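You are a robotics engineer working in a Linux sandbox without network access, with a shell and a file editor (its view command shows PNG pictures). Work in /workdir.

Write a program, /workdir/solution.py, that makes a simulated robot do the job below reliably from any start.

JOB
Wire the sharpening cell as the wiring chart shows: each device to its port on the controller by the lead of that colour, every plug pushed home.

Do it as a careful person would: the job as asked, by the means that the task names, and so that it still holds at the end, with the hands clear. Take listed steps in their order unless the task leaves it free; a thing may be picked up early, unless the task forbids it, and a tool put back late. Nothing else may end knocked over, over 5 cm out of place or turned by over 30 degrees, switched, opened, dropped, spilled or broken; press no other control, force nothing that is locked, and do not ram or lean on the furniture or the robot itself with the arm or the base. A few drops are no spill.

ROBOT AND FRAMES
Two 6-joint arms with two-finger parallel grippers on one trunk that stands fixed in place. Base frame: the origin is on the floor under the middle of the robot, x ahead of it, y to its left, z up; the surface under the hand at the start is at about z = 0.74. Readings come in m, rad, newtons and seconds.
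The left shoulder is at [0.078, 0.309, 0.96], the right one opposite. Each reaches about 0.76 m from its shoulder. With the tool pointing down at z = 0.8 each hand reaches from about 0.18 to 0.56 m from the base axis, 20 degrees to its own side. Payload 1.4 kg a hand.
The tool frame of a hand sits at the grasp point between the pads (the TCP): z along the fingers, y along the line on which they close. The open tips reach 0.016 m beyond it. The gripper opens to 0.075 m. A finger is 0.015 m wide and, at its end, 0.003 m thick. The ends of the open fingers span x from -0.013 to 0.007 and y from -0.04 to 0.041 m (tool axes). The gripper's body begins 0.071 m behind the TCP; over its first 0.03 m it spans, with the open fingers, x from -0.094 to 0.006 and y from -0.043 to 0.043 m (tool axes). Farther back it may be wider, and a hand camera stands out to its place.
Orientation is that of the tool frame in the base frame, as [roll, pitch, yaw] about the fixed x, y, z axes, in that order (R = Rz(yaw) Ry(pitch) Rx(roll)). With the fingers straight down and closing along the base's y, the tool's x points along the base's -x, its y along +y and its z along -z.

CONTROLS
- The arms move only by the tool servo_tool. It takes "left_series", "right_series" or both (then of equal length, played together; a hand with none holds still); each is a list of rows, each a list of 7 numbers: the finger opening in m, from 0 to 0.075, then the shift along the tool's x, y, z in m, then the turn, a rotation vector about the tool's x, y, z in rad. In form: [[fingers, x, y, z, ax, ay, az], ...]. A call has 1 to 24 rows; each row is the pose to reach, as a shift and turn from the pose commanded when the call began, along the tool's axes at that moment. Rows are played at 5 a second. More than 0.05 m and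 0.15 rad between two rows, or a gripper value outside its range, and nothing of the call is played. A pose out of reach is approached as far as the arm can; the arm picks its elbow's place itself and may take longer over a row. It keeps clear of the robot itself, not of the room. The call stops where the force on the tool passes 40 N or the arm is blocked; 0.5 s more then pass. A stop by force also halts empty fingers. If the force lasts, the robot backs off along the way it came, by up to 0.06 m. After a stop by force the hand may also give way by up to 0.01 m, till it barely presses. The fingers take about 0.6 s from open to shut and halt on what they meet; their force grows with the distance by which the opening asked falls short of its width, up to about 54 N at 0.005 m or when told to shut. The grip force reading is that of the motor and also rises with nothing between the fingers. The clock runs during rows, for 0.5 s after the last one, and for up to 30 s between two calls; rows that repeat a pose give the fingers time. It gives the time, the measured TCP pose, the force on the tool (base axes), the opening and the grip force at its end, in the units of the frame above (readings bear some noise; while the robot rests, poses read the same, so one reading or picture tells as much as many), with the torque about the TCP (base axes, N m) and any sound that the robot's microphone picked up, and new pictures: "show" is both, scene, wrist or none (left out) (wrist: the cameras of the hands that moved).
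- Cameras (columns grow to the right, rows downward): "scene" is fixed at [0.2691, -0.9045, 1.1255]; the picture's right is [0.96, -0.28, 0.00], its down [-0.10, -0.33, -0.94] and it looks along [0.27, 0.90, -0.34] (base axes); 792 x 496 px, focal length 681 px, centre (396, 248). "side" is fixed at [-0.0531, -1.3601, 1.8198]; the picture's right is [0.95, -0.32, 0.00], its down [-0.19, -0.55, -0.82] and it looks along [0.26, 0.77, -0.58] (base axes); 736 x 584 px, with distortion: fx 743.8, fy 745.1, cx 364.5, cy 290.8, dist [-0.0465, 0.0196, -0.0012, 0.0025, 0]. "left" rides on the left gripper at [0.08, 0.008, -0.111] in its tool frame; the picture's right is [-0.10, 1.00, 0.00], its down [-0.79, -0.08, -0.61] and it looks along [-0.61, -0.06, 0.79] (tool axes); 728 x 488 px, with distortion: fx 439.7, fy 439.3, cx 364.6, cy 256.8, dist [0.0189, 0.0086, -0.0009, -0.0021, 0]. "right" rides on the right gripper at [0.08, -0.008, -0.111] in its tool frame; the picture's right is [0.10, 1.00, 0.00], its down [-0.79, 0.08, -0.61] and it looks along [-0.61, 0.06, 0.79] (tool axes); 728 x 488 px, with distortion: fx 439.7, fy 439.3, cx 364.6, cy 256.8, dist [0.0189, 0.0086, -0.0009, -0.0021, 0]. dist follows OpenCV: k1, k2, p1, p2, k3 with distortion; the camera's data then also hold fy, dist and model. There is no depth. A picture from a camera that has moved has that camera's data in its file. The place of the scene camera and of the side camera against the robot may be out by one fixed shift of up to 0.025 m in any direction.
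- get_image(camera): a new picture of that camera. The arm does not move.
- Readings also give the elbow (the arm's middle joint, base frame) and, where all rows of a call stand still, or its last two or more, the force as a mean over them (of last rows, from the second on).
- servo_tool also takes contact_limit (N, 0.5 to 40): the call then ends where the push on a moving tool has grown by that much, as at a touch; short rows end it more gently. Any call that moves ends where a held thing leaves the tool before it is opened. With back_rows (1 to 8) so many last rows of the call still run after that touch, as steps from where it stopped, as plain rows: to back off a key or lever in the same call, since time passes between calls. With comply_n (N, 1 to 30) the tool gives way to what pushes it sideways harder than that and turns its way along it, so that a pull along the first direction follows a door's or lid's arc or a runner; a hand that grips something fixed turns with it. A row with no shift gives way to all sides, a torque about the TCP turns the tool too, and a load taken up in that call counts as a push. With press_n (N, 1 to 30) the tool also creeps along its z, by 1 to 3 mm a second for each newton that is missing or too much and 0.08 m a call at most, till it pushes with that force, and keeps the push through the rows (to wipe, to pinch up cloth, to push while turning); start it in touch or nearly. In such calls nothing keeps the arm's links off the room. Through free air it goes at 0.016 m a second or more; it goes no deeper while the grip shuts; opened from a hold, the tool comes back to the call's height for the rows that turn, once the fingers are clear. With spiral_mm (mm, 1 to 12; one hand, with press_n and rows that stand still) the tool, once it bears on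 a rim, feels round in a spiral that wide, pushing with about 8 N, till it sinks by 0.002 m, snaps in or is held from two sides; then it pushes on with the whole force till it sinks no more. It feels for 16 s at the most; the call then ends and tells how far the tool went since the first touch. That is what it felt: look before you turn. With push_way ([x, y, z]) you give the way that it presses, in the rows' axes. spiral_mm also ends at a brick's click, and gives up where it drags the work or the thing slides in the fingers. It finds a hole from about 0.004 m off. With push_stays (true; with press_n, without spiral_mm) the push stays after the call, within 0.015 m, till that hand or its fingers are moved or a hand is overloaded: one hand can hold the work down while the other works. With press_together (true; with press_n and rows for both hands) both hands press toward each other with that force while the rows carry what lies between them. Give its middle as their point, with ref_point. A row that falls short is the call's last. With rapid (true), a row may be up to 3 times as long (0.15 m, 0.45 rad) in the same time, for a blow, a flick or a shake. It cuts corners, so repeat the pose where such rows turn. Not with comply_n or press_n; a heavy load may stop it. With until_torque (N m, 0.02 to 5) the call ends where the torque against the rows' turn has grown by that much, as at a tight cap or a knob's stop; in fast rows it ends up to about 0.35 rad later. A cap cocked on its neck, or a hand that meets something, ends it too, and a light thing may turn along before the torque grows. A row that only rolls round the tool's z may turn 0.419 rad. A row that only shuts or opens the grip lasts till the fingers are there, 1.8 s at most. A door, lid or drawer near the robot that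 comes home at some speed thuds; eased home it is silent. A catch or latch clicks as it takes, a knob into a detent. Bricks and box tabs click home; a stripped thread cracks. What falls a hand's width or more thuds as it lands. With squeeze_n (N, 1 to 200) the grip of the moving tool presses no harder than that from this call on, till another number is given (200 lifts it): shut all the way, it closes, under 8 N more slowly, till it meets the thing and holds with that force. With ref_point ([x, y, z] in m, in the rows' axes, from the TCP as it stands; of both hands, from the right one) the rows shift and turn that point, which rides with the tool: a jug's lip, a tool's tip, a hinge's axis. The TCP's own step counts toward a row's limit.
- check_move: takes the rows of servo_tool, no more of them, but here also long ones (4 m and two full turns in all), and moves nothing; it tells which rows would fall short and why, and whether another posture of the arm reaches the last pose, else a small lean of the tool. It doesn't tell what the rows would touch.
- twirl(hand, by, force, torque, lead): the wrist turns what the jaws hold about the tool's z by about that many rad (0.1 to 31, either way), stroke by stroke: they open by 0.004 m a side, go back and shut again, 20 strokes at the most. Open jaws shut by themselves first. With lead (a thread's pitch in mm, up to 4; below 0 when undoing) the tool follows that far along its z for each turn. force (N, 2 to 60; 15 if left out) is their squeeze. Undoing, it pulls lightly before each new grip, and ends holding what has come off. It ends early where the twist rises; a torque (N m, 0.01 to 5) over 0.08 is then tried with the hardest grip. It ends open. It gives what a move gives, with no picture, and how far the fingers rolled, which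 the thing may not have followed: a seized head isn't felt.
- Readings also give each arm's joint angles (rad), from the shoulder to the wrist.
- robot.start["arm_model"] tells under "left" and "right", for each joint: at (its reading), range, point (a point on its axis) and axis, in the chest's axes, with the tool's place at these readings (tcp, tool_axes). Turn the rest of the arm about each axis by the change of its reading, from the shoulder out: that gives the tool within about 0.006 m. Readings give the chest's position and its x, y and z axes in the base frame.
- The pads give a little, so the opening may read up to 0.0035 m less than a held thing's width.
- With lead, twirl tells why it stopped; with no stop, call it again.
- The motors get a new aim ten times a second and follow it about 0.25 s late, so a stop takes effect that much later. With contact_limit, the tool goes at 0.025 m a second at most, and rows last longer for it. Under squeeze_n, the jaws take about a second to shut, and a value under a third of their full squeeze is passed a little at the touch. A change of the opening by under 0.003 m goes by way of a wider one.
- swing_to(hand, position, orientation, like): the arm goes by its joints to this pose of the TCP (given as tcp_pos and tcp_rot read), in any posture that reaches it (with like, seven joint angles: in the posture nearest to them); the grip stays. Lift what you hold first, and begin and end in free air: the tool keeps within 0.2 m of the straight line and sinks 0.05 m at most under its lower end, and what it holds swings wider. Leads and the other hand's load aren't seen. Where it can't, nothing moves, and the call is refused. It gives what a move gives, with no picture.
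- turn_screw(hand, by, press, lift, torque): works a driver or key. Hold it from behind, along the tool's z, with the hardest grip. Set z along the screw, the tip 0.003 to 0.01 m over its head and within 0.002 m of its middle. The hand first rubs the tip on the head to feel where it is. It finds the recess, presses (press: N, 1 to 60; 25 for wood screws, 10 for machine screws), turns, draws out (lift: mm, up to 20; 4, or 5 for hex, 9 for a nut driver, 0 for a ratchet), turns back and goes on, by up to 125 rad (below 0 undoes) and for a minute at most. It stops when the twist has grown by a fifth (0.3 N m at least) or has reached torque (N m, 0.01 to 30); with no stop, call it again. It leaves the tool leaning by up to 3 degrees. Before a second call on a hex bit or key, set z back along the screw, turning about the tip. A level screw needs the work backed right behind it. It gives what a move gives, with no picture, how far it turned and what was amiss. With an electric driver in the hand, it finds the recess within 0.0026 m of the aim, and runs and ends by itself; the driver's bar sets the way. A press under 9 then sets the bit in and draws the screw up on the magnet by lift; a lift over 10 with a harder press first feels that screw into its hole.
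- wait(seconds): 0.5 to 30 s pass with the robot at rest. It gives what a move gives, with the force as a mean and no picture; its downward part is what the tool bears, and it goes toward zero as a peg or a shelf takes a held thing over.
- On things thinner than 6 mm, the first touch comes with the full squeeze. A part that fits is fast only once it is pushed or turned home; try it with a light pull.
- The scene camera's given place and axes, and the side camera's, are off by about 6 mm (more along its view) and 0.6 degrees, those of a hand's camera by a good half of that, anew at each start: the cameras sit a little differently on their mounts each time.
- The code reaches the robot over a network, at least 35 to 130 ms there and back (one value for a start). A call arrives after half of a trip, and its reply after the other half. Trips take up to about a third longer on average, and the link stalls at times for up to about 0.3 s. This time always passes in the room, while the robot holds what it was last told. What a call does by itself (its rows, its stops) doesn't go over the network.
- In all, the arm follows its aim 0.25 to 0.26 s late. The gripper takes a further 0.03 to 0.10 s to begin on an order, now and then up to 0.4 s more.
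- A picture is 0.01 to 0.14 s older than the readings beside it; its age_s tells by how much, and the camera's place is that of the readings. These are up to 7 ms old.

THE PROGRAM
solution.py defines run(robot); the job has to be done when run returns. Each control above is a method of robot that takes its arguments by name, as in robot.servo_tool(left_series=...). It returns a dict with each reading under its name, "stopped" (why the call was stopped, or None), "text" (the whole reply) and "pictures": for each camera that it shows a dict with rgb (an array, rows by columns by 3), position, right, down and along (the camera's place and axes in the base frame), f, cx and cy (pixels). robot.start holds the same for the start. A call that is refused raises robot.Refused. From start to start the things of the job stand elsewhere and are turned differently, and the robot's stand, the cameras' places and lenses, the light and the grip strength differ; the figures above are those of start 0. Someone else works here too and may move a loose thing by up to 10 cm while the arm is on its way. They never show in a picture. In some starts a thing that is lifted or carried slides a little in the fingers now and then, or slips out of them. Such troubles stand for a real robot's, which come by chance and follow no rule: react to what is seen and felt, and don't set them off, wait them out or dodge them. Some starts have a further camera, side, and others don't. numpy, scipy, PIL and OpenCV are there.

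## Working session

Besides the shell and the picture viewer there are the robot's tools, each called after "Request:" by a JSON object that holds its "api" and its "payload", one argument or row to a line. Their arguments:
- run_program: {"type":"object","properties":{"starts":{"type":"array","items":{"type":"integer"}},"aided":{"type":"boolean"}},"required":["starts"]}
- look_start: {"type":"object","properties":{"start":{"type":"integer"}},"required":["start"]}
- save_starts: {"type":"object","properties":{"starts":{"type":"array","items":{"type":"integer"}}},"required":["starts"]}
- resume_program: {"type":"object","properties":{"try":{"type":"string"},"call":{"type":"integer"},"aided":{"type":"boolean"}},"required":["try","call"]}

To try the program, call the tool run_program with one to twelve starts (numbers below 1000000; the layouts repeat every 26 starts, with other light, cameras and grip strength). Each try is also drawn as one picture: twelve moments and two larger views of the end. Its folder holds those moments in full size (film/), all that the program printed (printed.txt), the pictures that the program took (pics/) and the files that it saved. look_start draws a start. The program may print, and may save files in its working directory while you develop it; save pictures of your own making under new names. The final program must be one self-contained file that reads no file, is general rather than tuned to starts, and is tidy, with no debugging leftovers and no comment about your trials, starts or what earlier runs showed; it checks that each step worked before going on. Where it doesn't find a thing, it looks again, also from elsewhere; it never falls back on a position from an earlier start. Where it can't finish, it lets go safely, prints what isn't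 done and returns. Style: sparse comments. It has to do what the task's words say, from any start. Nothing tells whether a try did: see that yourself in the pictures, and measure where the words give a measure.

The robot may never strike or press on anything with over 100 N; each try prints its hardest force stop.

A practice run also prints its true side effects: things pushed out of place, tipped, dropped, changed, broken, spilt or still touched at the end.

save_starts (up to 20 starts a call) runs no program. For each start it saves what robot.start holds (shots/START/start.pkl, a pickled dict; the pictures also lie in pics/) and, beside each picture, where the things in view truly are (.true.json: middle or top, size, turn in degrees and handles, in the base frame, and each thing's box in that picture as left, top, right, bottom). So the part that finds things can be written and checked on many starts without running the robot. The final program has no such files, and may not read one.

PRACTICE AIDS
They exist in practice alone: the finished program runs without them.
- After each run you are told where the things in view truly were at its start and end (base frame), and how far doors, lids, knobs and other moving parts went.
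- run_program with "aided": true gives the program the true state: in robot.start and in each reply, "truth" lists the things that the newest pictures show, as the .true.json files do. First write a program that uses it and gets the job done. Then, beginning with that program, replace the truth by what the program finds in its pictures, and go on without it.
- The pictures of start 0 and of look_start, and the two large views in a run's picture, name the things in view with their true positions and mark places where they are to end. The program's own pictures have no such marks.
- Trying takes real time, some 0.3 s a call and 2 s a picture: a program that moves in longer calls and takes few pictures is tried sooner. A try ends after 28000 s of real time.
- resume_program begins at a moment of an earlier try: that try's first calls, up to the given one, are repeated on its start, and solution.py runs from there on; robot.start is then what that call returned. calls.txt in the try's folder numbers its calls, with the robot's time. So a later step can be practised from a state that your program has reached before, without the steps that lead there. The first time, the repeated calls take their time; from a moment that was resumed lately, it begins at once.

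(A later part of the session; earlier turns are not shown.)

```bash
cd /workdir && cat src/i_job.py
```

```text
WIRING = {'green': ('2', 'lamp'), 'yellow': ('3', 'sensor'), 'blue': ('CAM', 'camera'), 'red': ('MOTOR', 'relay')}
# For the right or left hand: places from which to look for the controller, then poses in the row's frame.
FIRST_LOOKS = [(0.33, 0.05), (0.38, 0.0), (0.29, 0.0), (0.36, 0.14), (0.42, 0.08), (0.33, -0.08)]
LATER_LOOKS = [(0.02, 0.0, 0.9, -25, 25, 0), (-0.03, -0.04, 0.93, -30, 10, -20), (0.0, 0.05, 0.88, 10, 15, 15),
               (0.0, 0.14, 0.95, -60, 0, 0), (-0.03, 0.28, 0.94, 0, 10, 0)]
PATIENCE = 5000
AROUND = np.array([[1, 0, 0], [0, 1, 0], [-1, 0, 0], [0, -1, 0]])
# Where to look for a lost plug, from the middle between its lead's sockets.
SEARCH = np.array([[0.17, 0, 0], [0.2, 0.17, 0], [0.2, -0.17, 0], [0, 0.08, 0], [0, -0.08, 0], [0.05, 0.3, 0],
                   [0.05, -0.3, 0]]) + (TABLE - TOP) * EZ


def distinct(places):
    kept = []
    for place in places:
        if all(norm(place - other) > 0.04 for other in kept):
            kept.append(place)
    return kept


class Job:
    def __init__(self, robot):
        start, hands = robot.start, ('left', 'right')
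        chains = {hand: Chain(start['arm_model'][hand], np.round(start['chest position'], 3)) for hand in hands}
        views = {hand: View(start['pictures'][hand]) for hand in hands}
        self.cal = Calibration(chains, {hand: inv(chain.fk(chain.q0)) @ views[hand].T for hand, chain in chains.items()})
        for hand, view in views.items():
            self.cal.learn_tips(hand, view)
        self.room = Room(self.cal)
        self.arms = [Arm(robot, hand, chain, self.room) for hand, chain in chains.items()]
        self.arms[0].other, self.arms[1].other = self.arms[::-1]
        self.seen = {colour: [] for colour in PLUGS}

    def study(self, arm, T):
        """Calibrates an arm on a picture from a pose; returns how many marks it showed."""
        if not attempt(arm.travel, T):
            return 0
        view = arm.look()
        self.cal.learn_tips(arm.hand, view)
        count = self.cal.learn(view)
        if count:
            note_labels(view, self.room)
        dump('survey', view, 'red', [])  #D
        return count

    def survey(self):
        """Finds the row of boxes and calibrates both arms on it."""
        for arm in self.arms:
            park(arm)
        for arm in self.arms[::-1]:
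            R = attitude(-20 * DEG * arm.side, 10 * DEG)
            if not any(self.study(arm, frame(R, [x, y * arm.side, 0.97])) for x, y in FIRST_LOOKS):
                raise Setback('the controller was not found')
            for x, y, z, yaw, lean, side in LATER_LOOKS:
                ahead, aside = grid((0, 0.03, -0.03), (0, 0.04, 0.08, 0.12, 0.16))
                places = np.c_[x + ahead, (y + aside) * arm.side, z + 0 * aside]
                poses = frame(attitude(arm.side * yaw * DEG, lean * DEG, arm.side * side * DEG), apply(self.cal.row, places))
                q = arm.postures(poses)
                cost = effort(arm, q) + 20 * np.hypot(ahead, aside)
                cost[arm.clearance(np.nan_to_num(q)) < 0.015] = np.inf
                if np.isfinite(cost.min()):
                    self.study(arm, poses[cost.argmin()])
            park(arm)
        say('survey', self.cal.place, list(self.cal.tips), len(self.cal.sights))  #D

    def look_at(self, targets, distance, earlier=(), slant=0.0):
        """Looks at some places with the hand that sees them best, from another side than earlier pictures did."""
        centre = np.mean(targets, axis=0)
        earlier = [view for view in earlier if view.inside(view.project(centre), 20)]
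        shun = [unit(centre - view.T[:3, 3]) for view in earlier]
        for _ in range(3):
            options = []
            for arm in self.arms:
                cost, T = viewpoint(arm, np.array(targets), distance, shun, slant)
                options.append((cost + sum(view.hand != arm.hand for view in earlier[-1:]) + apart(arm.T, T)[0], arm, T))
            cost, arm, T = cheapest(options)
            if not np.isfinite(cost):
                break
            attempt(park, arm.other)
            if attempt(arm.travel, T):
                fold(arm)
                return arm.look()
            shun.append(unit(centre - apply(T, self.cal.mounts[arm.hand][:3, 3])))
        return None

    def order(self):
        """Looks over the table; returns the leads' colours, those that lie on others first."""
        above = set()
        for side in (-1, 1):
            targets = [apply(self.cal.row, [x, side * y, TABLE]) for x in (0.14, 0.23, 0.32) for y in (0, 0.17, 0.34)]
            view = self.look_at(targets, 0.4)
            if view is not None:
                dump('over', view, 'red', [])  #D
                above |= overlaps(view, self.room)
                for colour, places in self.seen.items():
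                    places += [view.on_level(uv, TABLE + 0.006) for uv in blobs(view, colour, self.room)]
        order, left = [], list(WIRING)
        while left:
            order.append(min(left, key=lambda colour: sum((other, colour) in above for other in left)))
            left.remove(order[-1])
        say('order', order, above, {c: len(distinct(p)) for c, p in self.seen.items()})  #D
        return order

    def open_sockets(self, colour):
        return [name for name in WIRING[colour] if name not in self.room.plugged]

    def middle(self, colour):
        return np.mean([self.cal.socket(name) for name in WIRING[colour]], axis=0)

    def find(self, colour):
        """A lead's loose plugs."""
        count = len(self.open_sockets(colour))
        search = list(self.middle(colour) + SEARCH)
        targets = distinct(self.seen[colour])[:count] or [search.pop(0)]
        views, plugs, hints, chased = [], [], [], []
        for k in range(12):
            spread = 0.025 if hints or count == 2 else 0.07
            view = self.look_at([place + spread * way for place in targets for way in AROUND], 0.27, views)
            if view is not None:
                views.append(view)
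                hints = find_plugs(views, colour, self.room, plugs)
                dump('find', view, colour, [inv(view.T) @ plug.pose for plug in plugs])  #D
                say('find', colour, k, view.hand, [fmt(plug.pose[:3, 3]) for plug in plugs], len(hints), truths(colour))  #D
            if len(plugs) >= count or plugs and k >= 2:
                break
            chased += targets
            hints = [place for place in hints if sum(norm(place - other) < 0.04 for other in chased) < 3]
            targets = distinct(hints + (targets if hints and k == 0 else []))[:count - len(plugs)]
            if not targets and view is not None:
                targets = [place for place in cable_end(view, colour, self.room, self.middle(colour))
                           if all(norm(place - other) > 0.06 for other in chased)]
            if not targets and not search:
                break
            targets = targets or [search.pop(0)]
        self.seen[colour] = [plug.pose[:3, 3] for plug in plugs]
        if not plugs:
            raise Awkward('no loose %s plug is in sight' % colour)
        return plugs

    def plan(self, colour, plugs, limit):
        """Which plug goes to which socket, which arm picks it up, and whether by its front."""
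        sockets, (grips, costs) = self.open_sockets(colour), rear_grips(colour)
        fits = {(arm, name): min((insertion(arm, name, colour, grips)[0] + costs).min(), 15)
                for arm in self.arms for name in sockets}
        options = []
        for plug, arm, front in product(plugs, self.arms, (True, False)):
            cost = picking(arm, plug, colour, front)[0]
            # The port comes first: nothing tall stands by it that the cable could wind round.
            options += [(cost + fits[arm.other if front else arm, name] + 6 * (name != WIRING[colour][0])
                         + 6 * abs(plug.pose[1, 3] - self.cal.socket(name)[1]), plug, name, arm, front)
                        for name in sockets if cost < limit]
            say('  option', plug.pose[:3, 3], arm.hand, front, cost, [round(fits[arm.other if front else arm, name], 1) for name in sockets])  #D
        if not options:
            raise Awkward('the %s plug lies badly for the hands' % colour)
        cost, plug, socket, arm, front = cheapest(options)  #D
        say('plan', colour, socket, cost, plug.pose[:3, 3], plug.pose[:3, 2], arm.hand, 'front' if front else 'rear')  #D
        return cheapest(options)[1:]

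    def connect(self, colour, limit):
        """Puts one loose plug of a lead in one of its sockets, unless picking it up costs more than a limit."""
        room = self.room
        ends = [self.cal.socket(name) + 0.06 * EZ for name in WIRING[colour] if name in room.plugged]
        room.anchor, room.bow = ends[0] if ends else None, None
        plugs = self.find(colour)
        plug, socket, arm, front = self.plan(colour, plugs, limit)
        others = [other.pose for other in plugs if other is not plug]
        anchor = (ends + [apply(P, TAIL) for P in others + [plug.pose]])[0]
        spot = np.r_[(plug.pose[:2, 3] + self.cal.socket(socket)[:2]) / 2, 0.91]
        pick(arm, colour, plug, front)
        # A cable keeps its curve, so the plug's roll decides where the lead's other end comes to lie.
        outward = unit(EX + 0.7 * unit((anchor - self.cal.socket(socket)) * [1, 1, 0]))
        if others:
            room.bow = unit((others[0] - plug.pose)[:3, 3] @ (arm.T @ arm.plug)[:3, :3] * [1, 1, 0]), outward
        job_save(self, colour=colour, socket=socket, hand=arm.hand, spot=spot, anchor=anchor)  #D
        arm = seat_plug(arm, colour, socket, spot, anchor)
        axes = (arm.T @ arm.plug)[:3, :3]
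        room.plugged[socket] = Seat(colour, np.arctan2(-axes[0, 1], axes[1, 1]))
        room.tried.clear()
        self.seen[colour] = [] if ends else [self.cal.socket(socket) + 0.17 * outward + (TABLE - TOP) * EZ]
        say('DONE', colour, socket, '' if room.bow is None else axes @ room.bow[0])  #D
        let_go(arm)

    def places_for(self, colour, others=()):
        seen = [place for other, places in self.seen.items() if other != colour for place in places]
        return free_places(self.middle(colour), seen + list(others))

    def shift(self, colour):
        """Moves a lead's loose plug out into the open by its cable."""
        centre = (self.seen[colour] + [self.middle(colour) + SEARCH[0] / 2])[0]
        views = []
        for slant in (0, 30 * DEG, 30 * DEG, 30 * DEG):
            views += filter(None, [self.look_at(centre + 0.08 * AROUND, 0.3, views, slant)])
            dump('tow', views[-1], colour, [])  #D
        points = {other: lead_points(views, other, self.room, centre) for other in PLUGS}
        cable, others = points.pop(colour), np.vstack(list(points.values()))
        if len(cable) < 20:
            raise Setback('the %s cable is not in sight' % colour)
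        plug = centre if self.seen[colour] else max(cable, key=lambda point: norm(point - self.middle(colour)))
        cost, T, arm = cheapest([(*towing(arm, cable, others, plug), arm) for arm in self.arms])
        say('shift', colour, plug, len(cable), len(others), cost)  #D
        if cost > 30:
            raise Setback('the %s cable is out of reach' % colour)
        tow(arm, T, plug, *self.places_for(colour, others))
        self.seen[colour] = [plug + (arm.T - T)[:3, 3] * [1, 1, 0]]

    def recover(self, colour):
        """Lays down what a hand still holds and takes both hands away."""
        holder = next((arm for arm in self.arms if arm.plug is not None and arm.gap > 0.0015), None)
        for arm in sorted(self.arms, key=lambda arm: arm is holder):
            for go in range(4):
                try:
                    if arm is holder and arm.plug is not None and go < 3:
                        lay_down(arm, colour, *self.places_for(colour))
                        self.seen[colour].insert(0, np.r_[arm.T[:2, 3], TABLE])
                    elif arm.T[2, 3] < 1.0:
                        arm.plug = None
                        arm.grip(max(arm.opening, arm.gap + RELEASE), 3)
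                        arm.withdraw(0.02, 0.02)
                    park(arm)
                    break
                except TROUBLE:
                    say('in recover:', sys.exc_info()[1])  #D
                    arm.withdraw(0.015, 0.025)
            arm.plug = None

    def inspect(self):
        """Looks at the seated plugs, and counts those as loose that are not seen home in their sockets."""
        self.room.popped = False
        for group in (('camera', 'sensor'), ('CAM', '1', '2', '3', '4', 'MOTOR'), ('lamp', 'relay')):
            doubted, views = {name: [] for name in group if name in self.room.plugged}, []
            while doubted and len(views) < 3:
                view = self.look_at([self.cal.socket(name) + 0.015 * EZ for name in doubted], 0.24, views, 40 * DEG)
                if view is None:
                    break
                views.append(view)
                self.cal.learn(view)
                for name, readings in doubted.items():
                    readings.append(seat_gap(view, name, self.room))
                doubted = {name: readings for name, readings in doubted.items() if not is_home(readings, False)}
                dump('check', view, 'red', [])  #D
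            for name, readings in doubted.items():
                if readings and not is_home(readings, True):
                    say('NOT SEATED', name)  #D
                    self.seen[self.room.plugged.pop(name).colour].insert(0, self.cal.socket(name))

    def lay(self, colour):
        """Connects both ends of a lead, trying again after setbacks."""
        setbacks, shifts, awkward = 0, 0, False
        while self.open_sockets(colour) and setbacks < 7 and self.arms[0].reply['time_s'] < PATIENCE:
            try:
                job_save(self, colour=colour)  #D
                if self.room.popped:
                    self.inspect()
                if awkward:
                    shifts, awkward = shifts + 1, False
                    self.shift(colour)
                self.connect(colour, 8 + 4 * shifts)
                setbacks = shifts = 0
            except TROUBLE as setback:
                say('SETBACK', colour, setback, '' if isinstance(setback, Setback) else 'CRASH ' + traceback.format_exc()[-900:].replace('\n', '|'))  #D
                setbacks += 1
                awkward = isinstance(setback, Awkward) or setbacks % 3 == 0
                self.recover(colour)

    def wire(self):
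        self.survey()
        order = self.order()
        for _ in range(4):
            for colour in order:
                attempt(self.lay, colour)
            attempt(self.inspect)
            if not any(self.open_sockets(colour) for colour in order):
                break


def run(robot):
    robot = Spy(robot)  #D
    job = Job(robot)
    try:
        job.wire()
    except TROUBLE as trouble:
        print('Stopped early: %s.' % trouble)
    attempt(job.recover, None)
    missing = [(colour, socket) for colour in WIRING for socket in job.open_sockets(colour)]
    for colour, socket in missing:
        print('Not done: the %s lead is not plugged into socket "%s".' % (colour, socket))
    if not missing:
        print('All four leads are plugged in.')
    say('END', TIMES)  #D
```

```bash
cd /workdir && cat src/d_room.py src/e_arm.py
```

```text
PAD = np.array([0.001, 0, 0.0095])
PAD_GIVE = 0.0011
CRUISE = 0.915
# Blocks that stand on the table, in the row's frame: x from, x to, y from, y to, top.
FIXTURES = np.array([[-0.032, 0.048, -0.13, 0.13, TOP]]
                    + [[-0.035, 0.085, y - 0.0425, y + 0.0425, TOP] for y in (0.32, 0.2, -0.2, -0.32)]
                    + [[0.038, 0.08, -0.219, -0.181, 0.871], [0.035, 0.08, -0.35, -0.29, 0.795],
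                       [0.05, 0.07, 0.175, 0.225, 0.815], [0.043, 0.088, 0.3, 0.34, 0.857],
                       [0.029, 0.05, 0.307, 0.333, 0.839], [-1.0, 1.0, 0.62, 1.0, 2.0]])
STAND = np.array([-1.0, 0.168, -0.43, 0.43, 0.853])
CHART = np.array([0.335, -0.235, 0.21])
CHART_FACE = unit([-0.30, 0, 0.155])


def held(phi, psi, s):
    """A plug's pose in the tool: tipped by phi from the fingers' way, rolled by psi, gripped s ahead of its middle."""
    R = turns(EY, phi) @ turns(EZ, psi)
    return frame(R, PAD - np.asarray(s)[..., None] * R[..., :3, 2])


def grip_of(H):
    """The tipping angle of a held plug, and where along it the pads lie."""
    return float(np.arctan2(H[0, 2], H[2, 2])), float((PAD - H[:3, 3]) @ H[:3, 2])


def finger_balls(opening, depths):
    balls = []
    for depth in depths:
        r = (0.003 + 0.25 * depth) / 2
        flat, sloped = 0.006 - r, -0.003 - 0.75 * depth + 1.25 * r
        for x in np.linspace(flat, sloped, 3 if depth < 0.03 else 4):
            balls += [[x, way * (opening / 2 + r), 0.016 - depth, r] for way in (-1, 1)]
    return balls


@lru_cache(256)
def hand_balls(side, opening, fine=False):
    """Spheres (x, y, z, radius) that stand for a hand, in its tool frame."""
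    depths = ((0.0018, 0.0045, 0.008, 0.012, 0.017, 0.023, 0.031, 0.041, 0.053, 0.067, 0.08) if fine
              else (0.0018, 0.011, 0.025, 0.045, 0.07))
    body = [[x, y, -0.086, 0.019] for x in (-0.078, -0.044, -0.01) for y in (-0.03, 0, 0.03)]
    return np.array(finger_balls(opening, depths) + body + [
        [-0.044, 0, -0.125, 0.037], [-0.044, 0, -0.166, 0.05], [0.005, 0, -0.135, 0.016], [0.042, 0, -0.125, 0.014],
        [0.08, 0.008 * side, -0.111, 0.021]])


def hand_lumps(side):
    return np.array([[-0.005, 0, -0.005, 0.022], [-0.025, 0, -0.04, 0.038], [-0.044, 0, -0.09, 0.066],
                     [-0.044, 0, -0.166, 0.052], [0.03, 0, -0.128, 0.025], [0.08, 0.008 * side, -0.111, 0.023]])


def placed(T, balls):
    centres = apply(T, balls[:, :3])
    return np.concatenate([centres, np.broadcast_to(balls[:, 3:], centres.shape[:-1] + (1,))], -1)


def gaps(a, b):
    """Distances between all spheres of two sets."""
    square = ((a[..., :3] ** 2).sum(-1)[..., None] + (b[..., :3] ** 2).sum(-1)[..., None, :]
              - 2 * a[..., :3] @ np.swapaxes(b[..., :3], -1, -2))
    return np.sqrt(np.maximum(square, 0)) - a[..., 3:] - b[..., None, :, 3]


Seat = namedtuple('Seat', 'colour yaw')


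class Room:
    """What the hands must keep clear of."""

    def __init__(self, cal):
        self.cal = cal
        self.plugged, self.labels, self.tried, self.popped = {}, {}, [], False
        # Of the lead in hand: its seated end, and in the plug's and the room's axes the way that its cable should curve.
        self.anchor = self.bow = None

    def blocks(self, plugs=True):
        if self.cal.place is None:
            return np.array([STAND, [0.2, 1.0, -1.0, 1.0, 0.87]])
        plugs = [[-0.009, 0.009, SOCKETS[name] - 0.009, SOCKETS[name] + 0.009, TOP + 0.045]
                 for name in self.plugged if plugs]
        return np.vstack([np.vstack([FIXTURES] + plugs) + np.r_[np.repeat(self.cal.place, 2), 0], STAND])

    def laid(self, besides):
        """The colours of the other leads that are fast in a socket."""
        return {seat.colour for seat in self.plugged.values()} - {besides}

    def clearance(self, balls):
        """How far each sphere is from the things on the table, the stand and the wall."""
        x, y, z, r = np.moveaxis(balls, -1, 0)
        nearest = np.full(x.shape, 1.0)
        for x0, x1, y0, y1, top in self.blocks():
            dx, dy, dz = np.maximum(x0 - x, x - x1), np.maximum(y0 - y, y - y1), z - top
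            outside = np.sqrt(np.maximum(dx, 0) ** 2 + np.maximum(dy, 0) ** 2 + np.maximum(dz, 0) ** 2)
            nearest = np.minimum(nearest, outside + np.minimum(np.maximum(np.maximum(dx, dy), dz), 0))
        if self.cal.place is not None:
            x, y = x - self.cal.place[0], y - self.cal.place[1]
            face = (x - CHART[0]) * CHART_FACE[0] + (z - TABLE) * CHART_FACE[2]
            nearest = np.minimum(nearest, np.maximum(np.maximum(face, z - 1.05), np.maximum(CHART[1] - y, y - CHART[2])))
        return nearest - r

    def level(self, place):
        """The height of what lies under a place."""
        x0, x1, y0, y1, top = self.blocks().T
        under = (x0 < place[0]) & (place[0] < x1) & (y0 < place[1]) & (place[1] < y1) & (top <= TOP)
        return TOP if under.any() else TABLE
OPEN = 0.075
TAIL, LEASH = np.array([0, 0, -0.05]), 0.26
# How far a joint's aim must lead it before it moves, backward and forward: unloaded, and per N m of load.
FRICTION = np.array([[-9.5, -7.5, -9.0, -9.5, -11.0, -11.0], [9.0, 5.8, 5.0, 8.0, 11.0, 10.5]]) / 1000
LOAD_FRICTION = np.array([[0, -2.4, -1.6, -12.0, -45.0, 0], [0, 1.7, 1.8, 8.5, 42.0, 0]]) / 1000
PLAY = np.array([0.003, 0, 0, 0, 0, 0])
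JITTER = np.array([0.0015, 0.0028, 0.0038, 0.003, 0.0022, 0.0022])
MOST_LOAD = np.array([0.02, 0.025, 0.025, 0.06, 0.06, 0.03])
SUBSETS = np.array([[k >> j & 1 for j in range(6)] for k in range(1, 64)])
STIFFNESS = np.array([80.0, 80, 80, 10, 10, 10])


class Setback(Exception):
    """A step did not work out; the job may try again."""


class Awkward(Setback):
    """A plug cannot be picked up as it lies."""


TROUBLE = (Setback, ArithmeticError, LookupError, TypeError, ValueError, cv2.error)


def attempt(step, *arguments):
    """Carries out a step; returns whether it worked."""
    try:
        step(*arguments)
    except TROUBLE:
        say('ATTEMPT failed', sys.exc_info()[1], '' if isinstance(sys.exc_info()[1], Setback) else 'CRASH ' + traceback.format_exc()[-900:].replace('\n', '|'))  #D
        return False
    return True


class Arm:
    """One arm, driven through its joints' friction. Poses are true ones, by the calibration."""

    def __init__(self, robot, hand, chain, room):
        self.robot, self.hand, self.chain, self.room, self.cal = robot, hand, chain, room, room.cal
        self.other = self.plug = None
        self.side = 1 if hand == 'left' else -1
        self.q, self.motors, self.way = chain.q0.copy(), chain.q0.copy(), np.zeros(6)
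        self.aim, self.aim_q = chain.fk(chain.q0), chain.q0.copy()
        self.grit, self.load = np.ones((2, 6)), np.zeros(6)
        self.opening, self.snapped = OPEN, False
        self.read(robot.start)

    def read(self, reply):
        hand = self.hand
        q = np.array(reply[hand + '_joint angles'])[JOINTS]
        T, J = self.chain.jacobian(q)
        R = Rot.from_euler('xyz', reply[hand + '_tcp_rot']).as_matrix()
        trust = np.array([1 / 0.00015] * 3 + [1 / 0.001] * 3)
        e = np.r_[reply[hand + '_tcp_pos'] - T[:3, 3], rotvec(R @ T[:3, :3].T)] * trust
        J = J * trust[:, None]
        q = q + np.linalg.solve(J.T @ J + np.eye(6) / 0.0008 ** 2, J.T @ e)
        # Which side of its play each joint lies on: the one that it is pulled to, or else as far as it has crossed.
        lag = self.aim_q - q
        self.way = np.where(np.abs(lag) > 0.006, np.sign(lag), np.clip(self.way + (q - self.motors) / 0.003, -1, 1))
        self.motors, self.q, self.reply = q, q - PLAY * self.way, reply
        self.gap, self.force = reply[hand + '_finger_gap'], np.array(reply[hand + '_wrist_force'])
        self.snapped |= 'snap' in str(reply.get('heard'))
        self.room.popped |= 'pop' in str(reply.get('heard'))

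    @property
    def T(self):
        return self.cal.tool(self.hand, self.q, self.way)

    def joints(self, T, margin=0.03):
        q = self.cal.joints(self.hand, T)
        return q if self.chain.margin(q) > margin else None

    def postures(self, T):
        return self.chain.ik(inv(self.cal.foot(self.hand)) @ T) - self.cal.x[self.hand][:6]

    def lumps(self, q):
        """For many postures: the tool's pose, and spheres round the hand and the forearm."""
        T, points = self.chain.skeleton(q + self.cal.x[self.hand][:6])
        foot = self.cal.foot(self.hand)
        T, points = foot @ T, apply(foot, points)
        forearm = points[:, :1] + np.linspace(0, 1, 4)[:, None] * (points[:, 1:2] - points[:, :1])
        return T, np.concatenate([placed(T, hand_lumps(self.side)), np.insert(forearm, 3, 0.05, axis=2)], 1)

    def admitted(self, q):
        """For many postures: whether the robot lets the camera come that near to its stand."""
        camera = apply(self.chain.skeleton(q)[0], hand_lumps(self.side)[-1, :3])
        return (camera[:, 0] > 0.195) | (camera[:, 2] > 0.88) | (np.abs(camera[:, 1]) > 0.46)

    def bent(self, q, points, force):
        """For many postures: the aims with which a point of the tool bears down with a force."""
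        heights = [(self.chain.skeleton(q + 0.001 * d)[0] @ np.insert(points, 3, 1, axis=1)[..., None])[:, 2, 0]
                   for d in np.eye(7, 6)]
        return q - (heights[:6] - heights[6]).T / 0.001 * force / STIFFNESS

    def clearance(self, q, alone=False):
        T, lumps = self.lumps(q)
        parts = np.concatenate([placed(T, hand_balls(self.side, round(self.opening, 3))[::3]), lumps[:, 3:]], 1)
        if self.plug is not None:
            parts = np.concatenate([parts, placed(T @ self.plug, np.array([[0, 0, 0.02, 0.012]]))], 1)
        room = np.minimum(self.room.clearance(parts), parts[..., 2] - parts[..., 3] - TABLE).min(1)
        shoulder = np.r_[self.chain.foot, self.chain.shoulder[1]]
        upper = shoulder + np.array([0, 0.25, 0.5])[:, None] * (lumps[:, -4:-3, :3] - shoulder)
        own = np.concatenate([np.insert(upper, 3, (0.07, 0.05, 0.045), axis=2), 0 * lumps[:, :1] + [*shoulder[:2], 0.9, 0.075]], 1)
        room = np.minimum(room, gaps(parts[:, :-5], own).min((1, 2)))
        other = 1.0 if alone else gaps(lumps, self.other.lumps(self.other.q[None])[1]).min((1, 2))
        return np.minimum(np.minimum(room, other), np.where(self.admitted(q), 1.0, -0.01))

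    def slide(self, q, shift):
        """Postures that lead from q along a straight shift, the hand leaning where the joints need it."""
        path, count = [q], int(np.ceil(norm(shift) / 0.02))
        for _ in range(count):
            J = self.chain.jacobian(path[-1])[1] * np.array([1, 1, 1, 0.06, 0.06, 0.06])[:, None]
            free = np.ones(6, bool)
            for _ in range(3):
                step = np.linalg.solve((J * free).T @ (J * free) + 3e-5 * np.eye(6), shift / count @ (J * free)[:3])
                free &= ~((path[-1] + step < self.chain.lo + 0.04) & (step < 0)
                          | (path[-1] + step > self.chain.hi - 0.04) & (step > 0))
            path.append(path[-1] + step * free)
        return path

    def column(self, q, level):
        rise = level - self.cal.tool(self.hand, q)[2, 3]
        return self.slide(q, rise * EZ) if rise > 0.005 else [q]

    def span(self, T):
        """For many poses of the tool: how far the held plug's cable has to reach to its other, seated end."""
        if self.plug is None or self.room.anchor is None:
            return np.zeros(T.shape[:-2])
        return np.linalg.norm(apply(T @ self.plug, TAIL) - self.room.anchor, axis=-1)

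    def route(self, start, goal):
        """Two postures by way of which the arm gets from start to goal without touching anything."""
        rng = np.random.default_rng(0)
        ends = np.array([start, goal])
        need = min(0.025, self.clearance(ends).min() - 0.002)
        leash = max(LEASH, self.span(self.lumps(ends)[0]).max() + 0.005)
        share = np.linspace(0, 1, 9)[:-1, None]
        options = []
        for spread, count in ((0, 1), (0.1, 80), (0.2, 120), (0.35, 200), (0.6, 300)):
            vias = start + np.outer([1 / 3, 2 / 3], goal - start) + spread * rng.normal(size=(count, 2, 6))
            vias = np.clip(vias, self.chain.lo + 0.04, self.chain.hi - 0.04)
            stops = np.insert(vias, [0, 2], ends, axis=1)
            paths = (stops[:, :-1, None] + share * np.diff(stops, axis=1)[:, :, None]).reshape(-1, 6)
            poses = self.lumps(paths)[0].reshape(count, -1, 4, 4)
            places, pull = poses[..., :3, 3], np.maximum(self.span(poses).max(1) - leash, 0)
            cost = (np.linalg.norm(np.diff(places, axis=1), axis=2).sum(1) + 30 * pull
                    + 0.05 * np.linalg.norm(np.diff(stops, axis=1), axis=2).sum(1))
            cost[self.clearance(paths).reshape(count, -1).min(1) < need] = np.inf
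            cost[places[..., 2].min(1) < places[0, [0, -1], 2].min() - 0.03] = np.inf
            best = cost.argmin()
            if np.isfinite(cost[best]):
                options.append((cost[best], list(vias[best])))
                if pull[best] < 0.003:
                    break
        if not options:
            raise Setback('the %s arm finds no free way' % self.hand)
        return cheapest(options)[1]

    def travel(self, goal, pace=0.035, short_by=(0, 0, 0), level=CRUISE):
        """Goes up, over and down to a pose, or to one that is shifted from it."""
        q = self.joints(goal, 0.0)
        if q is None:
            raise Setback('the %s arm cannot reach a pose' % self.hand)
        up, down = self.column(self.q, level), self.column(self.slide(q, np.array(short_by))[-1], level)[::-1]
        if self.follow(up[1:] + self.route(up[-1], down[0]) + down, pace):
            raise Setback('the %s arm was stopped on its way' % self.hand)

    def play(self, aims, **options):
        """Plays joint aims as rows; returns why the robot stopped, or None."""
        for first in range(0, len(aims), 16):
            poses = [self.chain.fk(q) for q in aims[first:first + 16]]
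            rows = [[self.opening, *D[:3, 3], *rotvec(D[:3, :3])] for D in (inv(self.aim) @ T for T in poses)]
            try:
                reply = self.robot.servo_tool(**{self.hand + '_series': np.array(rows).tolist()}, **options)
            except self.robot.Refused:
                reply = dict(self.reply, stopped='refused')
            self.aim, self.aim_q = poses[-1], aims[first + len(poses) - 1]
            self.read(reply)
            self.other.read(reply)
            if reply['stopped'] or any('out of reach' in key for key in reply):
                self.other.rest()
                self.rest(() if 'now the measured' in str(reply['stopped']) else (0.005, 0.015, 0.03))
                return reply['stopped'] or 'out of reach'
        return None

    def rest(self, retreats=()):
        """Makes the commanded pose a known one again after a stop, a little farther from the stand if it must be."""
        for shift in (0.0, *retreats):
            self.aim_q = self.slide(self.motors, np.array([shift, 0, shift]))[-1].copy()
            self.aim = self.chain.fk(self.aim_q)
            try:
                reply = self.robot.swing_to(
                    hand=self.hand, position=self.aim[:3, 3].tolist(), like=list(self.reply[self.hand + '_joint angles']),
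                    orientation=Rot.from_matrix(self.aim[:3, :3]).as_euler('xyz').tolist())
            except self.robot.Refused:
                continue
            self.other.read(reply)
            return self.read(reply)
        self.aim, self.aim_q = self.chain.fk(self.motors), self.motors

    def steps(self, start, end, pace):
        """Joint values from start to end, so close that no row passes the pace (m) or the turning limit."""
        count = 1
        while True:
            qs = [start + (end - start) * k / count for k in range(count + 1)]
            poses = [self.chain.fk(q) for q in qs]
            worst = max(max(d / pace, a / min(0.13, 6 * pace)) for d, a in map(apart, poses, poses[1:]))
            if worst <= 1:
                return qs[1:]
            count = max(count + 1, int(np.ceil(count * worst)))

    def slack(self, q):
        return (FRICTION + LOAD_FRICTION * np.abs(self.chain.weight_torque(q))) * self.grit

    def lead(self, q, step):
        """How far the aims must lie beyond q + step for the joints to make that step."""
        back, forth = self.slack(q)
        return self.load + np.where(step > 0, forth, -back) * np.tanh(step / (0.7 * JITTER))

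    def learn_friction(self, before, step):
        """Scales the friction to the lag that a step left; what is beyond that counts as an outer load."""
        lag, moved = self.aim_q - self.load - self.q, (self.q - before) * np.sign(step)
        for grit, edge in zip(self.grit, self.slack(self.q)):
            telling = (step * edge > 0) & ((moved > 0.003) | (lag / edge > 1))
            wanted = grit * np.where(telling, 0.5 + 0.5 * lag / edge, 1)
            kept = np.clip(wanted, 0.5, 1.6)
            self.load = np.clip(self.load + (wanted - kept) * edge / grit, -MOST_LOAD, MOST_LOAD)
            grit[:] = kept

    def follow(self, path, pace=0.03, **options):
        """Goes through motor angles, leading each joint by its friction."""
        aims, last, aim = [], self.q, self.aim_q
        self.grit += (1 - self.grit) * min(0.2 + 2 * norm(path[-1] - last), 0.8)
        self.load = self.load * max(1 - 8 * norm(path[-1] - last), 0)
        for goal in path:
            step = goal - last
            for q in self.steps(last, goal, pace):
                ahead = np.clip(q + self.lead(q, step), self.chain.lo + 0.002, self.chain.hi - 0.002)
                aims += self.steps(aim, ahead, 0.045)
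                last, aim = q, aims[-1]
        before = self.q
        stopped = self.play(aims + [aim], **options)
        if not stopped:
            self.learn_friction(before, step * (np.abs(step) > 0.004))
        return stopped

    def move(self, goal, pace=0.03, within=None):
        """Goes straight to a pose."""
        start = self.T
        d, a = apart(start, goal)
        count = int(np.ceil(max(d / 0.025, a / 0.2, 1)))
        path = [self.joints(between(start, goal, k / count), 0.0) for k in range(1, count + 1)]
        if path[-1] is None:
            raise Setback('the %s arm cannot reach a pose' % self.hand)
        if self.follow([q for q in path if q is not None], pace) or within and self.settle(goal, within):
            raise Setback('the %s arm was stopped on its way' % self.hand)

    def withdraw(self, back, rise=0.0, pace=0.012):
        self.follow(self.slide(self.q, rise * EZ - back * self.T[:3, 2])[1:], pace)

    def settle(self, goal, within, point=(0, 0, 0.01), tries=7):
        """Nudges the joints until a point of the tool is where the goal pose has it, within so much along each axis."""
        scale = 1 / np.r_[within * np.ones(3), [0.04] * 3]
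        for _ in range(tries):
            T = self.T
            e = np.r_[apply(goal, point) - apply(T, point), rotvec(goal[:3, :3] @ T[:3, :3].T)] * scale
            if VERBOSE[0]: say('  settle', e / scale * 1e3, 'lag', (self.aim_q - self.q) * 1e3)  #D
            if norm(e) < 1:
                break
            _, p, a = self.chain.links(self.q)
            J = np.vstack([np.cross(a, apply(T, point) - p).T, a.T]) * scale[:, None] * SUBSETS[:, None]
            Jt = np.swapaxes(J, 1, 2)
            steps = np.linalg.solve(Jt @ J + np.eye(6) * 30, (Jt @ e)[..., None])
            jitter = np.minimum(JITTER, 0.6 * np.abs(steps[..., 0]) + 0.3 * JITTER)
            expected = ((J @ steps)[..., 0] - e) ** 2 + ((J * jitter[:, None]) ** 2).sum(2)
            step = 0.9 * steps[expected.sum(1).argmin(), :, 0]
            before, idle = self.q, np.clip(self.aim_q - self.q, *(self.load + 0.6 * self.slack(self.q)))
            aim = before + np.where(step != 0, step + self.lead(before, step), idle)
            stopped = self.play(self.steps(self.aim_q, aim, 0.045) + [aim])
            if stopped:
                return stopped
            self.learn_friction(before, step)
        return None

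    def press(self, force, point, ahead=0.002):
        """Bears straight down with a point of the tool."""
        T, p, a = self.chain.links(self.q)
        J = np.vstack([np.cross(a, apply(T, point) - p).T, a.T])
        step = np.linalg.solve(J, [0, 0, -ahead, 0, 0, 0])
        aim = self.q + step + self.lead(self.q, step) - J[2] * force / STIFFNESS
        return self.play(self.steps(self.aim_q, aim, 0.018) + [aim])

    def relax(self):
        for share in (0.5, 0.0):
            self.play(self.steps(self.aim_q, self.q + share * (self.aim_q - self.q), 0.018))

    def grip(self, opening, rows=2, **options):
        self.opening = opening
        return self.play([self.aim_q] * rows, **options)

    def look(self):
        view = View(self.robot.get_image(camera=self.hand)['pictures'][self.hand])
        view.hand, view.q, view.way = self.hand, self.q.copy(), self.way.copy()
        self.cal.locate(view)
        view.hands = placed(inv(view.T), np.vstack([
            placed(arm.T, hand_balls(arm.side, round(arm.gap + 0.001, 4), True) + [0, 0, 0, margin])
            for arm, margin in ((self, 0.0007), (self.other, 0.003))]))
        view.blocks = self.room.blocks(plugs=False)
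        view.call = CALLS[0]  #D
        return view
```

```bash
cd /workdir && cat src/f_plan.py
```

```text
FRONT, REAR = 0.002, 0.008
SPREAD, RELEASE, TOWING = 0.012, 0.007, 0.024


def grid(*axes):
    return [a.ravel() for a in np.meshgrid(*axes, indexing='ij')]


def short(value, want):
    return np.maximum(1 - value / want, 0) ** 2


def turn_between(A, B):
    return np.arccos(np.clip(((A[..., :3, :3] * B[..., :3, :3]).sum((-1, -2)) - 1) / 2, -1, 1))


def width_in(colour, H):
    """How wide a plug is between the pads."""
    return 2 * (np.abs(H[..., 1, :2]) @ (np.array(PLUGS[colour][0][:2]) - BEVEL) + BEVEL)


def pin_tip(colour):
    half, pin, _ = PLUGS[colour]
    return EZ * (half[2] + pin)


def beside(colour):
    """How far beyond a socket's middle the pin is first set down."""
    return 0.009 + PLUGS[colour][2]


def effort(arm, q):
    """How near many postures come to the joints' limits and to the arm's full length."""
    margin = arm.chain.margin(q)
    return np.where(margin > 0.04, 3 * short(margin, 0.25) + 3 * short(q[:, 2] - arm.chain.lo[2], 0.6), np.inf)


def strain(arm, T, opening):
    """How awkward it is for an arm to work at each pose, by its joints, the things around and earlier failures."""
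    q = arm.postures(T)
    cost = effort(arm, q) + 3 * short(arm.chain.margin(arm.postures(shifted(T, 0.03 * EZ))), 0.1)
    ok = np.isfinite(cost) & arm.admitted(np.nan_to_num(q))
    balls = hand_balls(arm.side, round(opening, 3))
    want = np.clip(0.004 + 0.15 * (0.016 - balls[:, 2]), 0, 0.018)
    balls = placed(T[ok], balls)
    free = (np.minimum(arm.room.clearance(balls), balls[..., 2] - balls[..., 3] - TABLE) / want)[:, 12:].min(1)
    cost[ok] += np.where(free > 0.2, 6 * short(free, 1), np.inf)
    for other in arm.room.tried:
        cost += 3 * short(turn_between(T, other) + 30 * np.linalg.norm(T[:, :3, 3] - other[:3, 3], axis=1), 1.2)
    return np.where(ok, cost, np.inf), q


def seated(cal, socket, colour, yaw):
    return frame(turns(EZ, yaw) @ DOWN, cal.socket(socket) + [0, 0, PLUGS[colour][0][2]])


def insertion(arm, socket, colour, grips):
    """For each grip: how awkward it is at best to put the plug in a socket, and the plug's pose when home."""
    k, yaw = grid(np.arange(len(grips)), np.array([-90, 90] if colour == 'blue' else range(0, 360, 10)) * DEG)
    P, H = seated(arm.cal, socket, colour, yaw), grips[k]
    T = P @ inv(H)
    away = (P[:, :3, 3] - apply(T, arm.cal.mounts[arm.hand][:3, 3])) * [1, 1, 0]
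    first = shifted(T, beside(colour) * away / np.linalg.norm(away, axis=1, keepdims=True) + PLUGS[colour][1] * EZ)
    width = 2 * PLUGS[colour][0][1]
    cost, q = strain(arm, T, width + RELEASE)
    cost = np.maximum(cost, strain(arm, first, width)[0])
    phi = np.arctan2(H[:, 0, 2], H[:, 2, 2])
    cost[(np.abs(phi - 22 * DEG) > 28 * DEG) | (((PAD - H[:, :3, 3]) * H[:, :3, 2]).sum(1) > 0.003)] = np.inf
    ok = np.flatnonzero(np.isfinite(cost))
    for force, price in ((11, np.inf), (15, 4), (20, 1)) if len(ok) else ():
        aims = arm.bent(q[ok], apply(H[ok], pin_tip(colour)), force)
        cost[ok[~arm.admitted(aims) | (arm.chain.margin(aims) < 0.01)]] += price
    cost += ((phi - 22 * DEG) / 0.26) ** 2 + 0.5 * np.nan_to_num(q[:, 4] - np.pi / 2) ** 2 + 0.3 * (1 + T[:, 0, 0])
    if arm.room.anchor is not None:
        cost += 2.5 * np.maximum(T[:, :3, 0] @ unit((arm.room.anchor - P[0, :3, 3]) * [1, 1, 0]), 0) ** 2
    if arm.room.bow is not None:
        cost += 1.5 * (1 - P[:, :3, :3] @ arm.room.bow[0] @ arm.room.bow[1])
    best = cost.reshape(len(grips), -1).argmin(1) + np.searchsorted(k, np.arange(len(grips)))
    return cost[best], P[best]


def rear_grips(colour):
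    """The grips from which a plug can be pushed home, and what speaks against each."""
    phi, psi, depth = grid(np.arange(10, 41, 5) * DEG, np.arange(4) * np.pi / 2, (REAR, REAR - 0.002))
    return held(phi, psi, depth - PLUGS[colour][0][2]), 500 * (REAR - depth)


def front_grips(colour):
    """The grips that leave a plug's rear free for the other hand, and what speaks against each."""
    phi, psi = grid(np.array([105, 120, -165, -150, -135, -120, -105, -90]) * DEG, np.arange(4) * np.pi / 2)
    return held(phi, psi, PLUGS[colour][0][2] - FRONT), end_on(phi)


def end_on(phi):
    """The cost of holding a plug so that the hand's camera looks along it."""
    return 1.5 * np.cos(phi + 33 * DEG) ** 6


def picking(arm, plug, colour, front):
    """The best way for an arm to take a loose plug by its front or its rear: cost, tool pose and opening.

    The fingers may stand a little askew to the plug, as it turns when they shut.
    """
    half, P = PLUGS[colour][0], plug.pose
    phi, psi, skew = grid(np.arange(-175, 181, 5) * DEG, np.arange(24) * 15 * DEG, np.arange(-2, 3) * 13 * DEG)
    if front:
        cost = np.where(phi > 0, np.maximum(118 - phi / DEG, 0) / 10, np.hypot(1, np.maximum(phi / DEG + 77, 0) / 8)) ** 2
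    else:
        cost = (np.maximum(phi / DEG - 108, 0) / 11) ** 2 + (np.maximum(-76 - phi / DEG, 0) / 6) ** 2
        cost += np.where((np.abs(phi / DEG - 25) < 16) & (np.abs(np.sin(2 * psi)) < 0.1), 0, 3.5)
    R = P[:3, :3] @ turns(-EZ, psi) @ turns(EX, skew) @ turns(-EY, phi)
    keep = (R[:, 2, 2] < -0.5) & (np.abs(R[:, 2, 1]) < 0.42) & (cost < 14)
    if not keep.any():
        return np.inf, None, None
    cost, phi, psi, skew, R = (a[keep] for a in (cost, phi, psi, skew, R))
    T = frame(R, apply(P, EZ * (half[2] - FRONT if front else 0.006 - half[2])) - R @ PAD)
    opening = width_in(colour, inv(T) @ P) + SPREAD + 0.016 * np.abs(skew)

    def fingers(xs, outward, z):
        x, way, out = grid(xs, (-1, 1), outward)
        y = way * (opening[:, None] / 2 + out)
        return apply(T, np.stack(np.broadcast_arrays(x, y, z), -1))

    lift = np.maximum(arm.room.level(P[:3, 3]) - 0.0007 - fingers((-0.003, 0.006), (0.002,), 0.016)[..., 2].min(1), 0)
    T = shifted(T, np.outer(lift, EZ))
    cost += (strain(arm, T, 2 * half[1] + SPREAD)[0] + end_on(phi) + (lift / 0.004) ** 2 + np.where(lift > 0.007, np.inf, 0)
             + 1.5 * np.sin(2 * psi) ** 2 + (skew / 0.27) ** 2 + (R[:, 2, 1] / 0.28) ** 2
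             + (np.arcsin(R[:, 2, 0]) + 10 * DEG) ** 2 / 0.8 ** 2
             + 3 * blocked(P[:3, 3] + 0 * T[:, :3, 3], apply(T, arm.cal.mounts[arm.hand][:3, 3]), arm.room.blocks(), 0.0)
             + 12 * clutter(plug, colour, fingers((-0.005, 0, 0.005), (-0.004, -0.001, 0.002), 0.013)))
    jaws = np.c_[tuple(grid((-0.01, -0.003, 0.004), np.arange(-2, 3) * 0.007, np.arange(-4, 2) * 0.005))]
    ok = np.isfinite(cost)
    cost[ok] += 4.5 * np.minimum(25 * overlain(plug, arm.room.laid(colour), apply(T[ok], jaws)), 1)
    best = cost.argmin()
    if ok.any(): say('    overlain', overlain(plug, arm.room.laid(colour), apply(T[[best]], jaws)), (overlain(plug, arm.room.laid(colour), apply(T[ok], jaws)) > 0.02).mean())  #D
    return cost[best], T[best], opening[best]


def free_places(middle, others):
    """Places on the table at which a plug is easy to pick up, and what speaks against each."""
    dx, dy = grid((-0.11, 0.14, 0.17, 0.2), np.arange(-4, 5) * 0.035)
    places = np.c_[middle[0] + dx, middle[1] + dy, TABLE + 0 * dx]
    cost = 7 * np.linalg.norm(places[:, :2] - [0.45, 0], axis=1) + 2 * (dx < 0) + 5 * (places[:, 0] < 0.27)
    if len(others):
        cost += 4 * short(cKDTree(others).query(places)[0], 0.07)
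    return places, cost


def towing(arm, cable, others, plug):
    """The best way for an arm to take a lead by its cable, near the plug: the cost and the tool's pose."""
    tree, places, yaws, costs = cKDTree(cable), [], [], []
    for point in cable[::len(cable) // 120 + 1]:
        near = cable[tree.query_ball_point(point, 0.016)]
        spread, axes = np.linalg.eigh(np.cov(near.T, bias=True))
        place = near[np.linalg.norm(near - point, axis=1) < 0.008].mean(0)
        places.append(place)
        yaws.append(np.arctan2(axes[1, 2], axes[0, 2]))
        costs.append(6 * spread[1] / (spread[2] + 1e-9) + 100 * short(spread[2], 0.006 ** 2) + (axes[2, 2] / 0.5) ** 2
                     + ((norm(place - plug) - 0.04) / 0.06) ** 2
                     + (0 if arm.room.anchor is None else 100 * short(norm(place - arm.room.anchor), 0.12)))
    k, turn, lean = grid(np.arange(len(places)), np.array([-20, 0, 20, 160, 180, 200]) * DEG, np.arange(-2, 4) * 12 * DEG)
    R = attitude(np.array(yaws)[k] + turn, lean)
    T = frame(R, np.array(places)[k] - R @ [0.001, 0, 0.005])
    tips = apply(T, np.c_[tuple(grid((-0.003, 0.006), (-0.5 * TOWING, 0, 0.5 * TOWING), 0.016))])
    floor = np.array([arm.room.level(place) for place in places])[k]
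    lift = np.maximum(floor - 0.0015 - tips[..., 2].min(1), 0)
    T, tips = shifted(T, np.outer(lift, EZ)), tips + np.outer(lift, EZ)[:, None]
    beside = arm.room.clearance(np.insert(tips + 0.012 * EZ, 3, 0, axis=2)).min(1)
    cost = (np.array(costs)[k] + strain(arm, T, TOWING)[0] + 3 * np.sin(turn) ** 2 + 2 * lean ** 2
            + 30 * short(beside, 0.009))
    if len(others):
        cost += 12 * short(cKDTree(others).query(np.concatenate([tips, tips + 0.02 * EZ], 1))[0].min(1), 0.012)
    return cost.min(), T[cost.argmin()]


def crowding(giver, H, taker, grips, colour):
    """For each grip of the taker: how tight it is between the two hands while the plug changes hands."""
    cost = []
    for G in grips:
        worst = np.inf
        for open_giver, open_taker, back_giver, back_taker in ((0, 0, 0, 0), (0, 0.5, 0, 0), (0, 1, 0, 0), (0, 1, 0, 0.01),
                                                               (0, 1, 0, 0.025), (1, 0, 0, 0), (1, 0, 0.012, 0)):
            a = hand_balls(giver.side, round(width_in(colour, H) + open_giver * SPREAD, 4), True)
            b = hand_balls(taker.side, round(width_in(colour, G) + open_taker * SPREAD, 4), True)
            want = 0.004 + 0.07 * (0.032 - a[:, 2, None] - b[:, 2])
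            worst = min(worst, (gaps(placed(backed(np.eye(4), back_giver), a),
                                     placed(backed(H @ inv(G), back_taker), b)) / want).min())
        cost.append(8 * short(worst, 1) + 2 * (G[1, :3] @ H[1, :3]) ** 2 if worst > 0.1 else np.inf)
    return np.array(cost)


def meeting(giver, taker, grips, costs, homes, spot, anchor, shun):
    """Where two hands best meet to pass a plug: the cost, the plug's pose and the taker's grip.

    homes are the plug's later poses by each grip, spot is where the plug had best be, anchor is a point
    that its cable passes, and shun holds poses and grips that did not work.
    """
    rng = np.random.default_rng(len(shun))
    usable = np.flatnonzero(np.isfinite(costs) & (costs < costs.min() + 4))
    if not len(usable):
        return np.inf, None, None
    k = rng.choice(usable, 16000)
    P = frame(Rot.random(len(k), random_state=rng).as_matrix(),
              rng.uniform([0.33, -0.2, 0.89], [0.52, 0.2, 0.97], (len(k), 3)))
    for spread in (0.25, 0.12, 0.06, 0):
        poses = P @ inv(giver.plug), P @ inv(grips[k])
        qa, qb = giver.postures(poses[0]), taker.postures(poses[1])
        cost = costs[k] + effort(giver, qa) + 2 * effort(taker, qb)
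        ok = np.flatnonzero(np.isfinite(cost))
        for arm, T in zip((giver, taker), poses):
            ok = ok[arm.chain.margin(arm.postures(backed(T[ok], 0.05))) > 0.05][:1500]
        if not len(ok):
            return np.inf, None, None
        P, k, cost, across = P[ok], k[ok], cost[ok], poses[1][ok, :3, 0]
        a, b = giver.lumps(qa[ok])[1], taker.lumps(qb[ok])[1]
        both, d = np.concatenate([a, b], 1), gaps(a, b)
        free = np.minimum(giver.room.clearance(both).min(1),
                          np.minimum(d[:, 6:].min((1, 2)), d[..., 6:].min((1, 2))) - 0.015)
        span = np.linalg.norm(anchor - apply(P, TAIL), axis=1)
        bend = (anchor - apply(P, TAIL)) / span[:, None]
        cost += (8 * short(free, 0.05) + np.where(free < 0.015, np.inf, 0)
                 + 3 * short((both[..., 2] - both[..., 3]).min(1) - TOP, 0.13)
                 + ((P[:, :3, 3] - spot) ** 2).sum(1) / 0.15 ** 2
                 + np.maximum(span - 0.2, 0) ** 2 / (0.05 if giver.room.anchor is None else 0.03) ** 2
                 + 0.5 * (1 + (bend * P[:, :3, 2]).sum(1)) + 0.5 * (1 + ((bend - 0.5 * EZ) * across).sum(1))
                 + 0.15 * turn_between(P, giver.T @ giver.plug) ** 2)
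        if homes is not None:
            # The cable has to leave the fingers on the side away from the camera.
            sideways = bend - (bend * P[:, :3, 2]).sum(1, keepdims=True) * P[:, :3, 2]
            cost += 0.15 * turn_between(P, homes[k]) ** 2 + 4 * np.maximum((sideways * across).sum(1) + 0.15, 0) ** 2
        for Q, G in shun:
            cost += (4 * short(turn_between(P, Q) + 5 * np.linalg.norm(P[:, :3, 3] - Q[:3, 3], axis=1), 1.2)
                     + 2.5 * (grips[k, 1, :3] @ G[1, :3] > 0.9))
        best = np.argsort(cost)[:30]
        if spread:
            again = np.tile(best, 30)
            noise = rng.normal(size=(len(again), 6)) * spread * (np.arange(len(again)) >= len(best))[:, None]
            P = frame(Rot.from_rotvec(noise[:, :3]).as_matrix() @ P[again, :3, :3], P[again, :3, 3] + 0.1 * noise[:, 3:])
            k = k[again]
    return cost[best[0]], P[best[0]], grips[k[best[0]]]


def viewpoint(arm, targets, distance, shun=(), slant=0.0):
    """A pose from which the hand camera sees some places clear of the fingers, after its cost.

    slant is the wanted angle from the vertical; shun holds lines of sight to differ from.
    """
    yaw, lean, side = grid(np.arange(-90, 91, 15) * DEG, np.arange(-15, 46, 7.5) * DEG, np.arange(-2, 3) * 12 * DEG)
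    mount, R = arm.cal.mount(arm.hand), attitude(yaw, lean, side)
    ray = R @ mount[:3, :3] @ unit([0, -0.3, 1])
    T = frame(R, np.mean(targets, axis=0) - distance * ray - R @ mount[:3, 3])
    T = shifted(T, -ray * (np.maximum(0.925 - T[:, 2, 3], 0) / np.maximum(-ray[:, 2], 0.3))[:, None])
    q = arm.postures(T)
    cost = 0.4 * effort(arm, q) + 2 * (np.arccos(-ray[:, 2]) - slant) ** 2 + 0.3 * side ** 2 + 0.1 * yaw ** 2
    for other in shun:
        cost += 5 * short(np.linalg.norm(ray - other, axis=1), 0.6)
    ok = np.isfinite(cost)
    if ok.any():
        cameras = T[ok] @ mount
        seen = apply(inv(cameras), targets)
        x, y = np.abs(seen[..., 0] / seen[..., 2]), seen[..., 1] / seen[..., 2]
        hidden = np.clip(np.max([x - 0.68, -0.47 - y, y + 0.2 - 1.2 * x, y - 0.2], axis=0) / 0.1, 0, 1)
        sight = targets + np.linspace(0.1, 0.6, 7)[:, None, None, None] * (cameras[:, None, :3, 3] - targets)
        hidden = np.maximum(hidden, short(np.maximum(arm.room.clearance(np.insert(sight, 3, 0, axis=3)).min(0), 0), 0.015))
        cost[ok] += 5 * hidden.mean(1) + np.where(arm.clearance(q[ok], alone=True) > 0.02, 0, np.inf)
    return cost.min(), T[cost.argmin()]
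```

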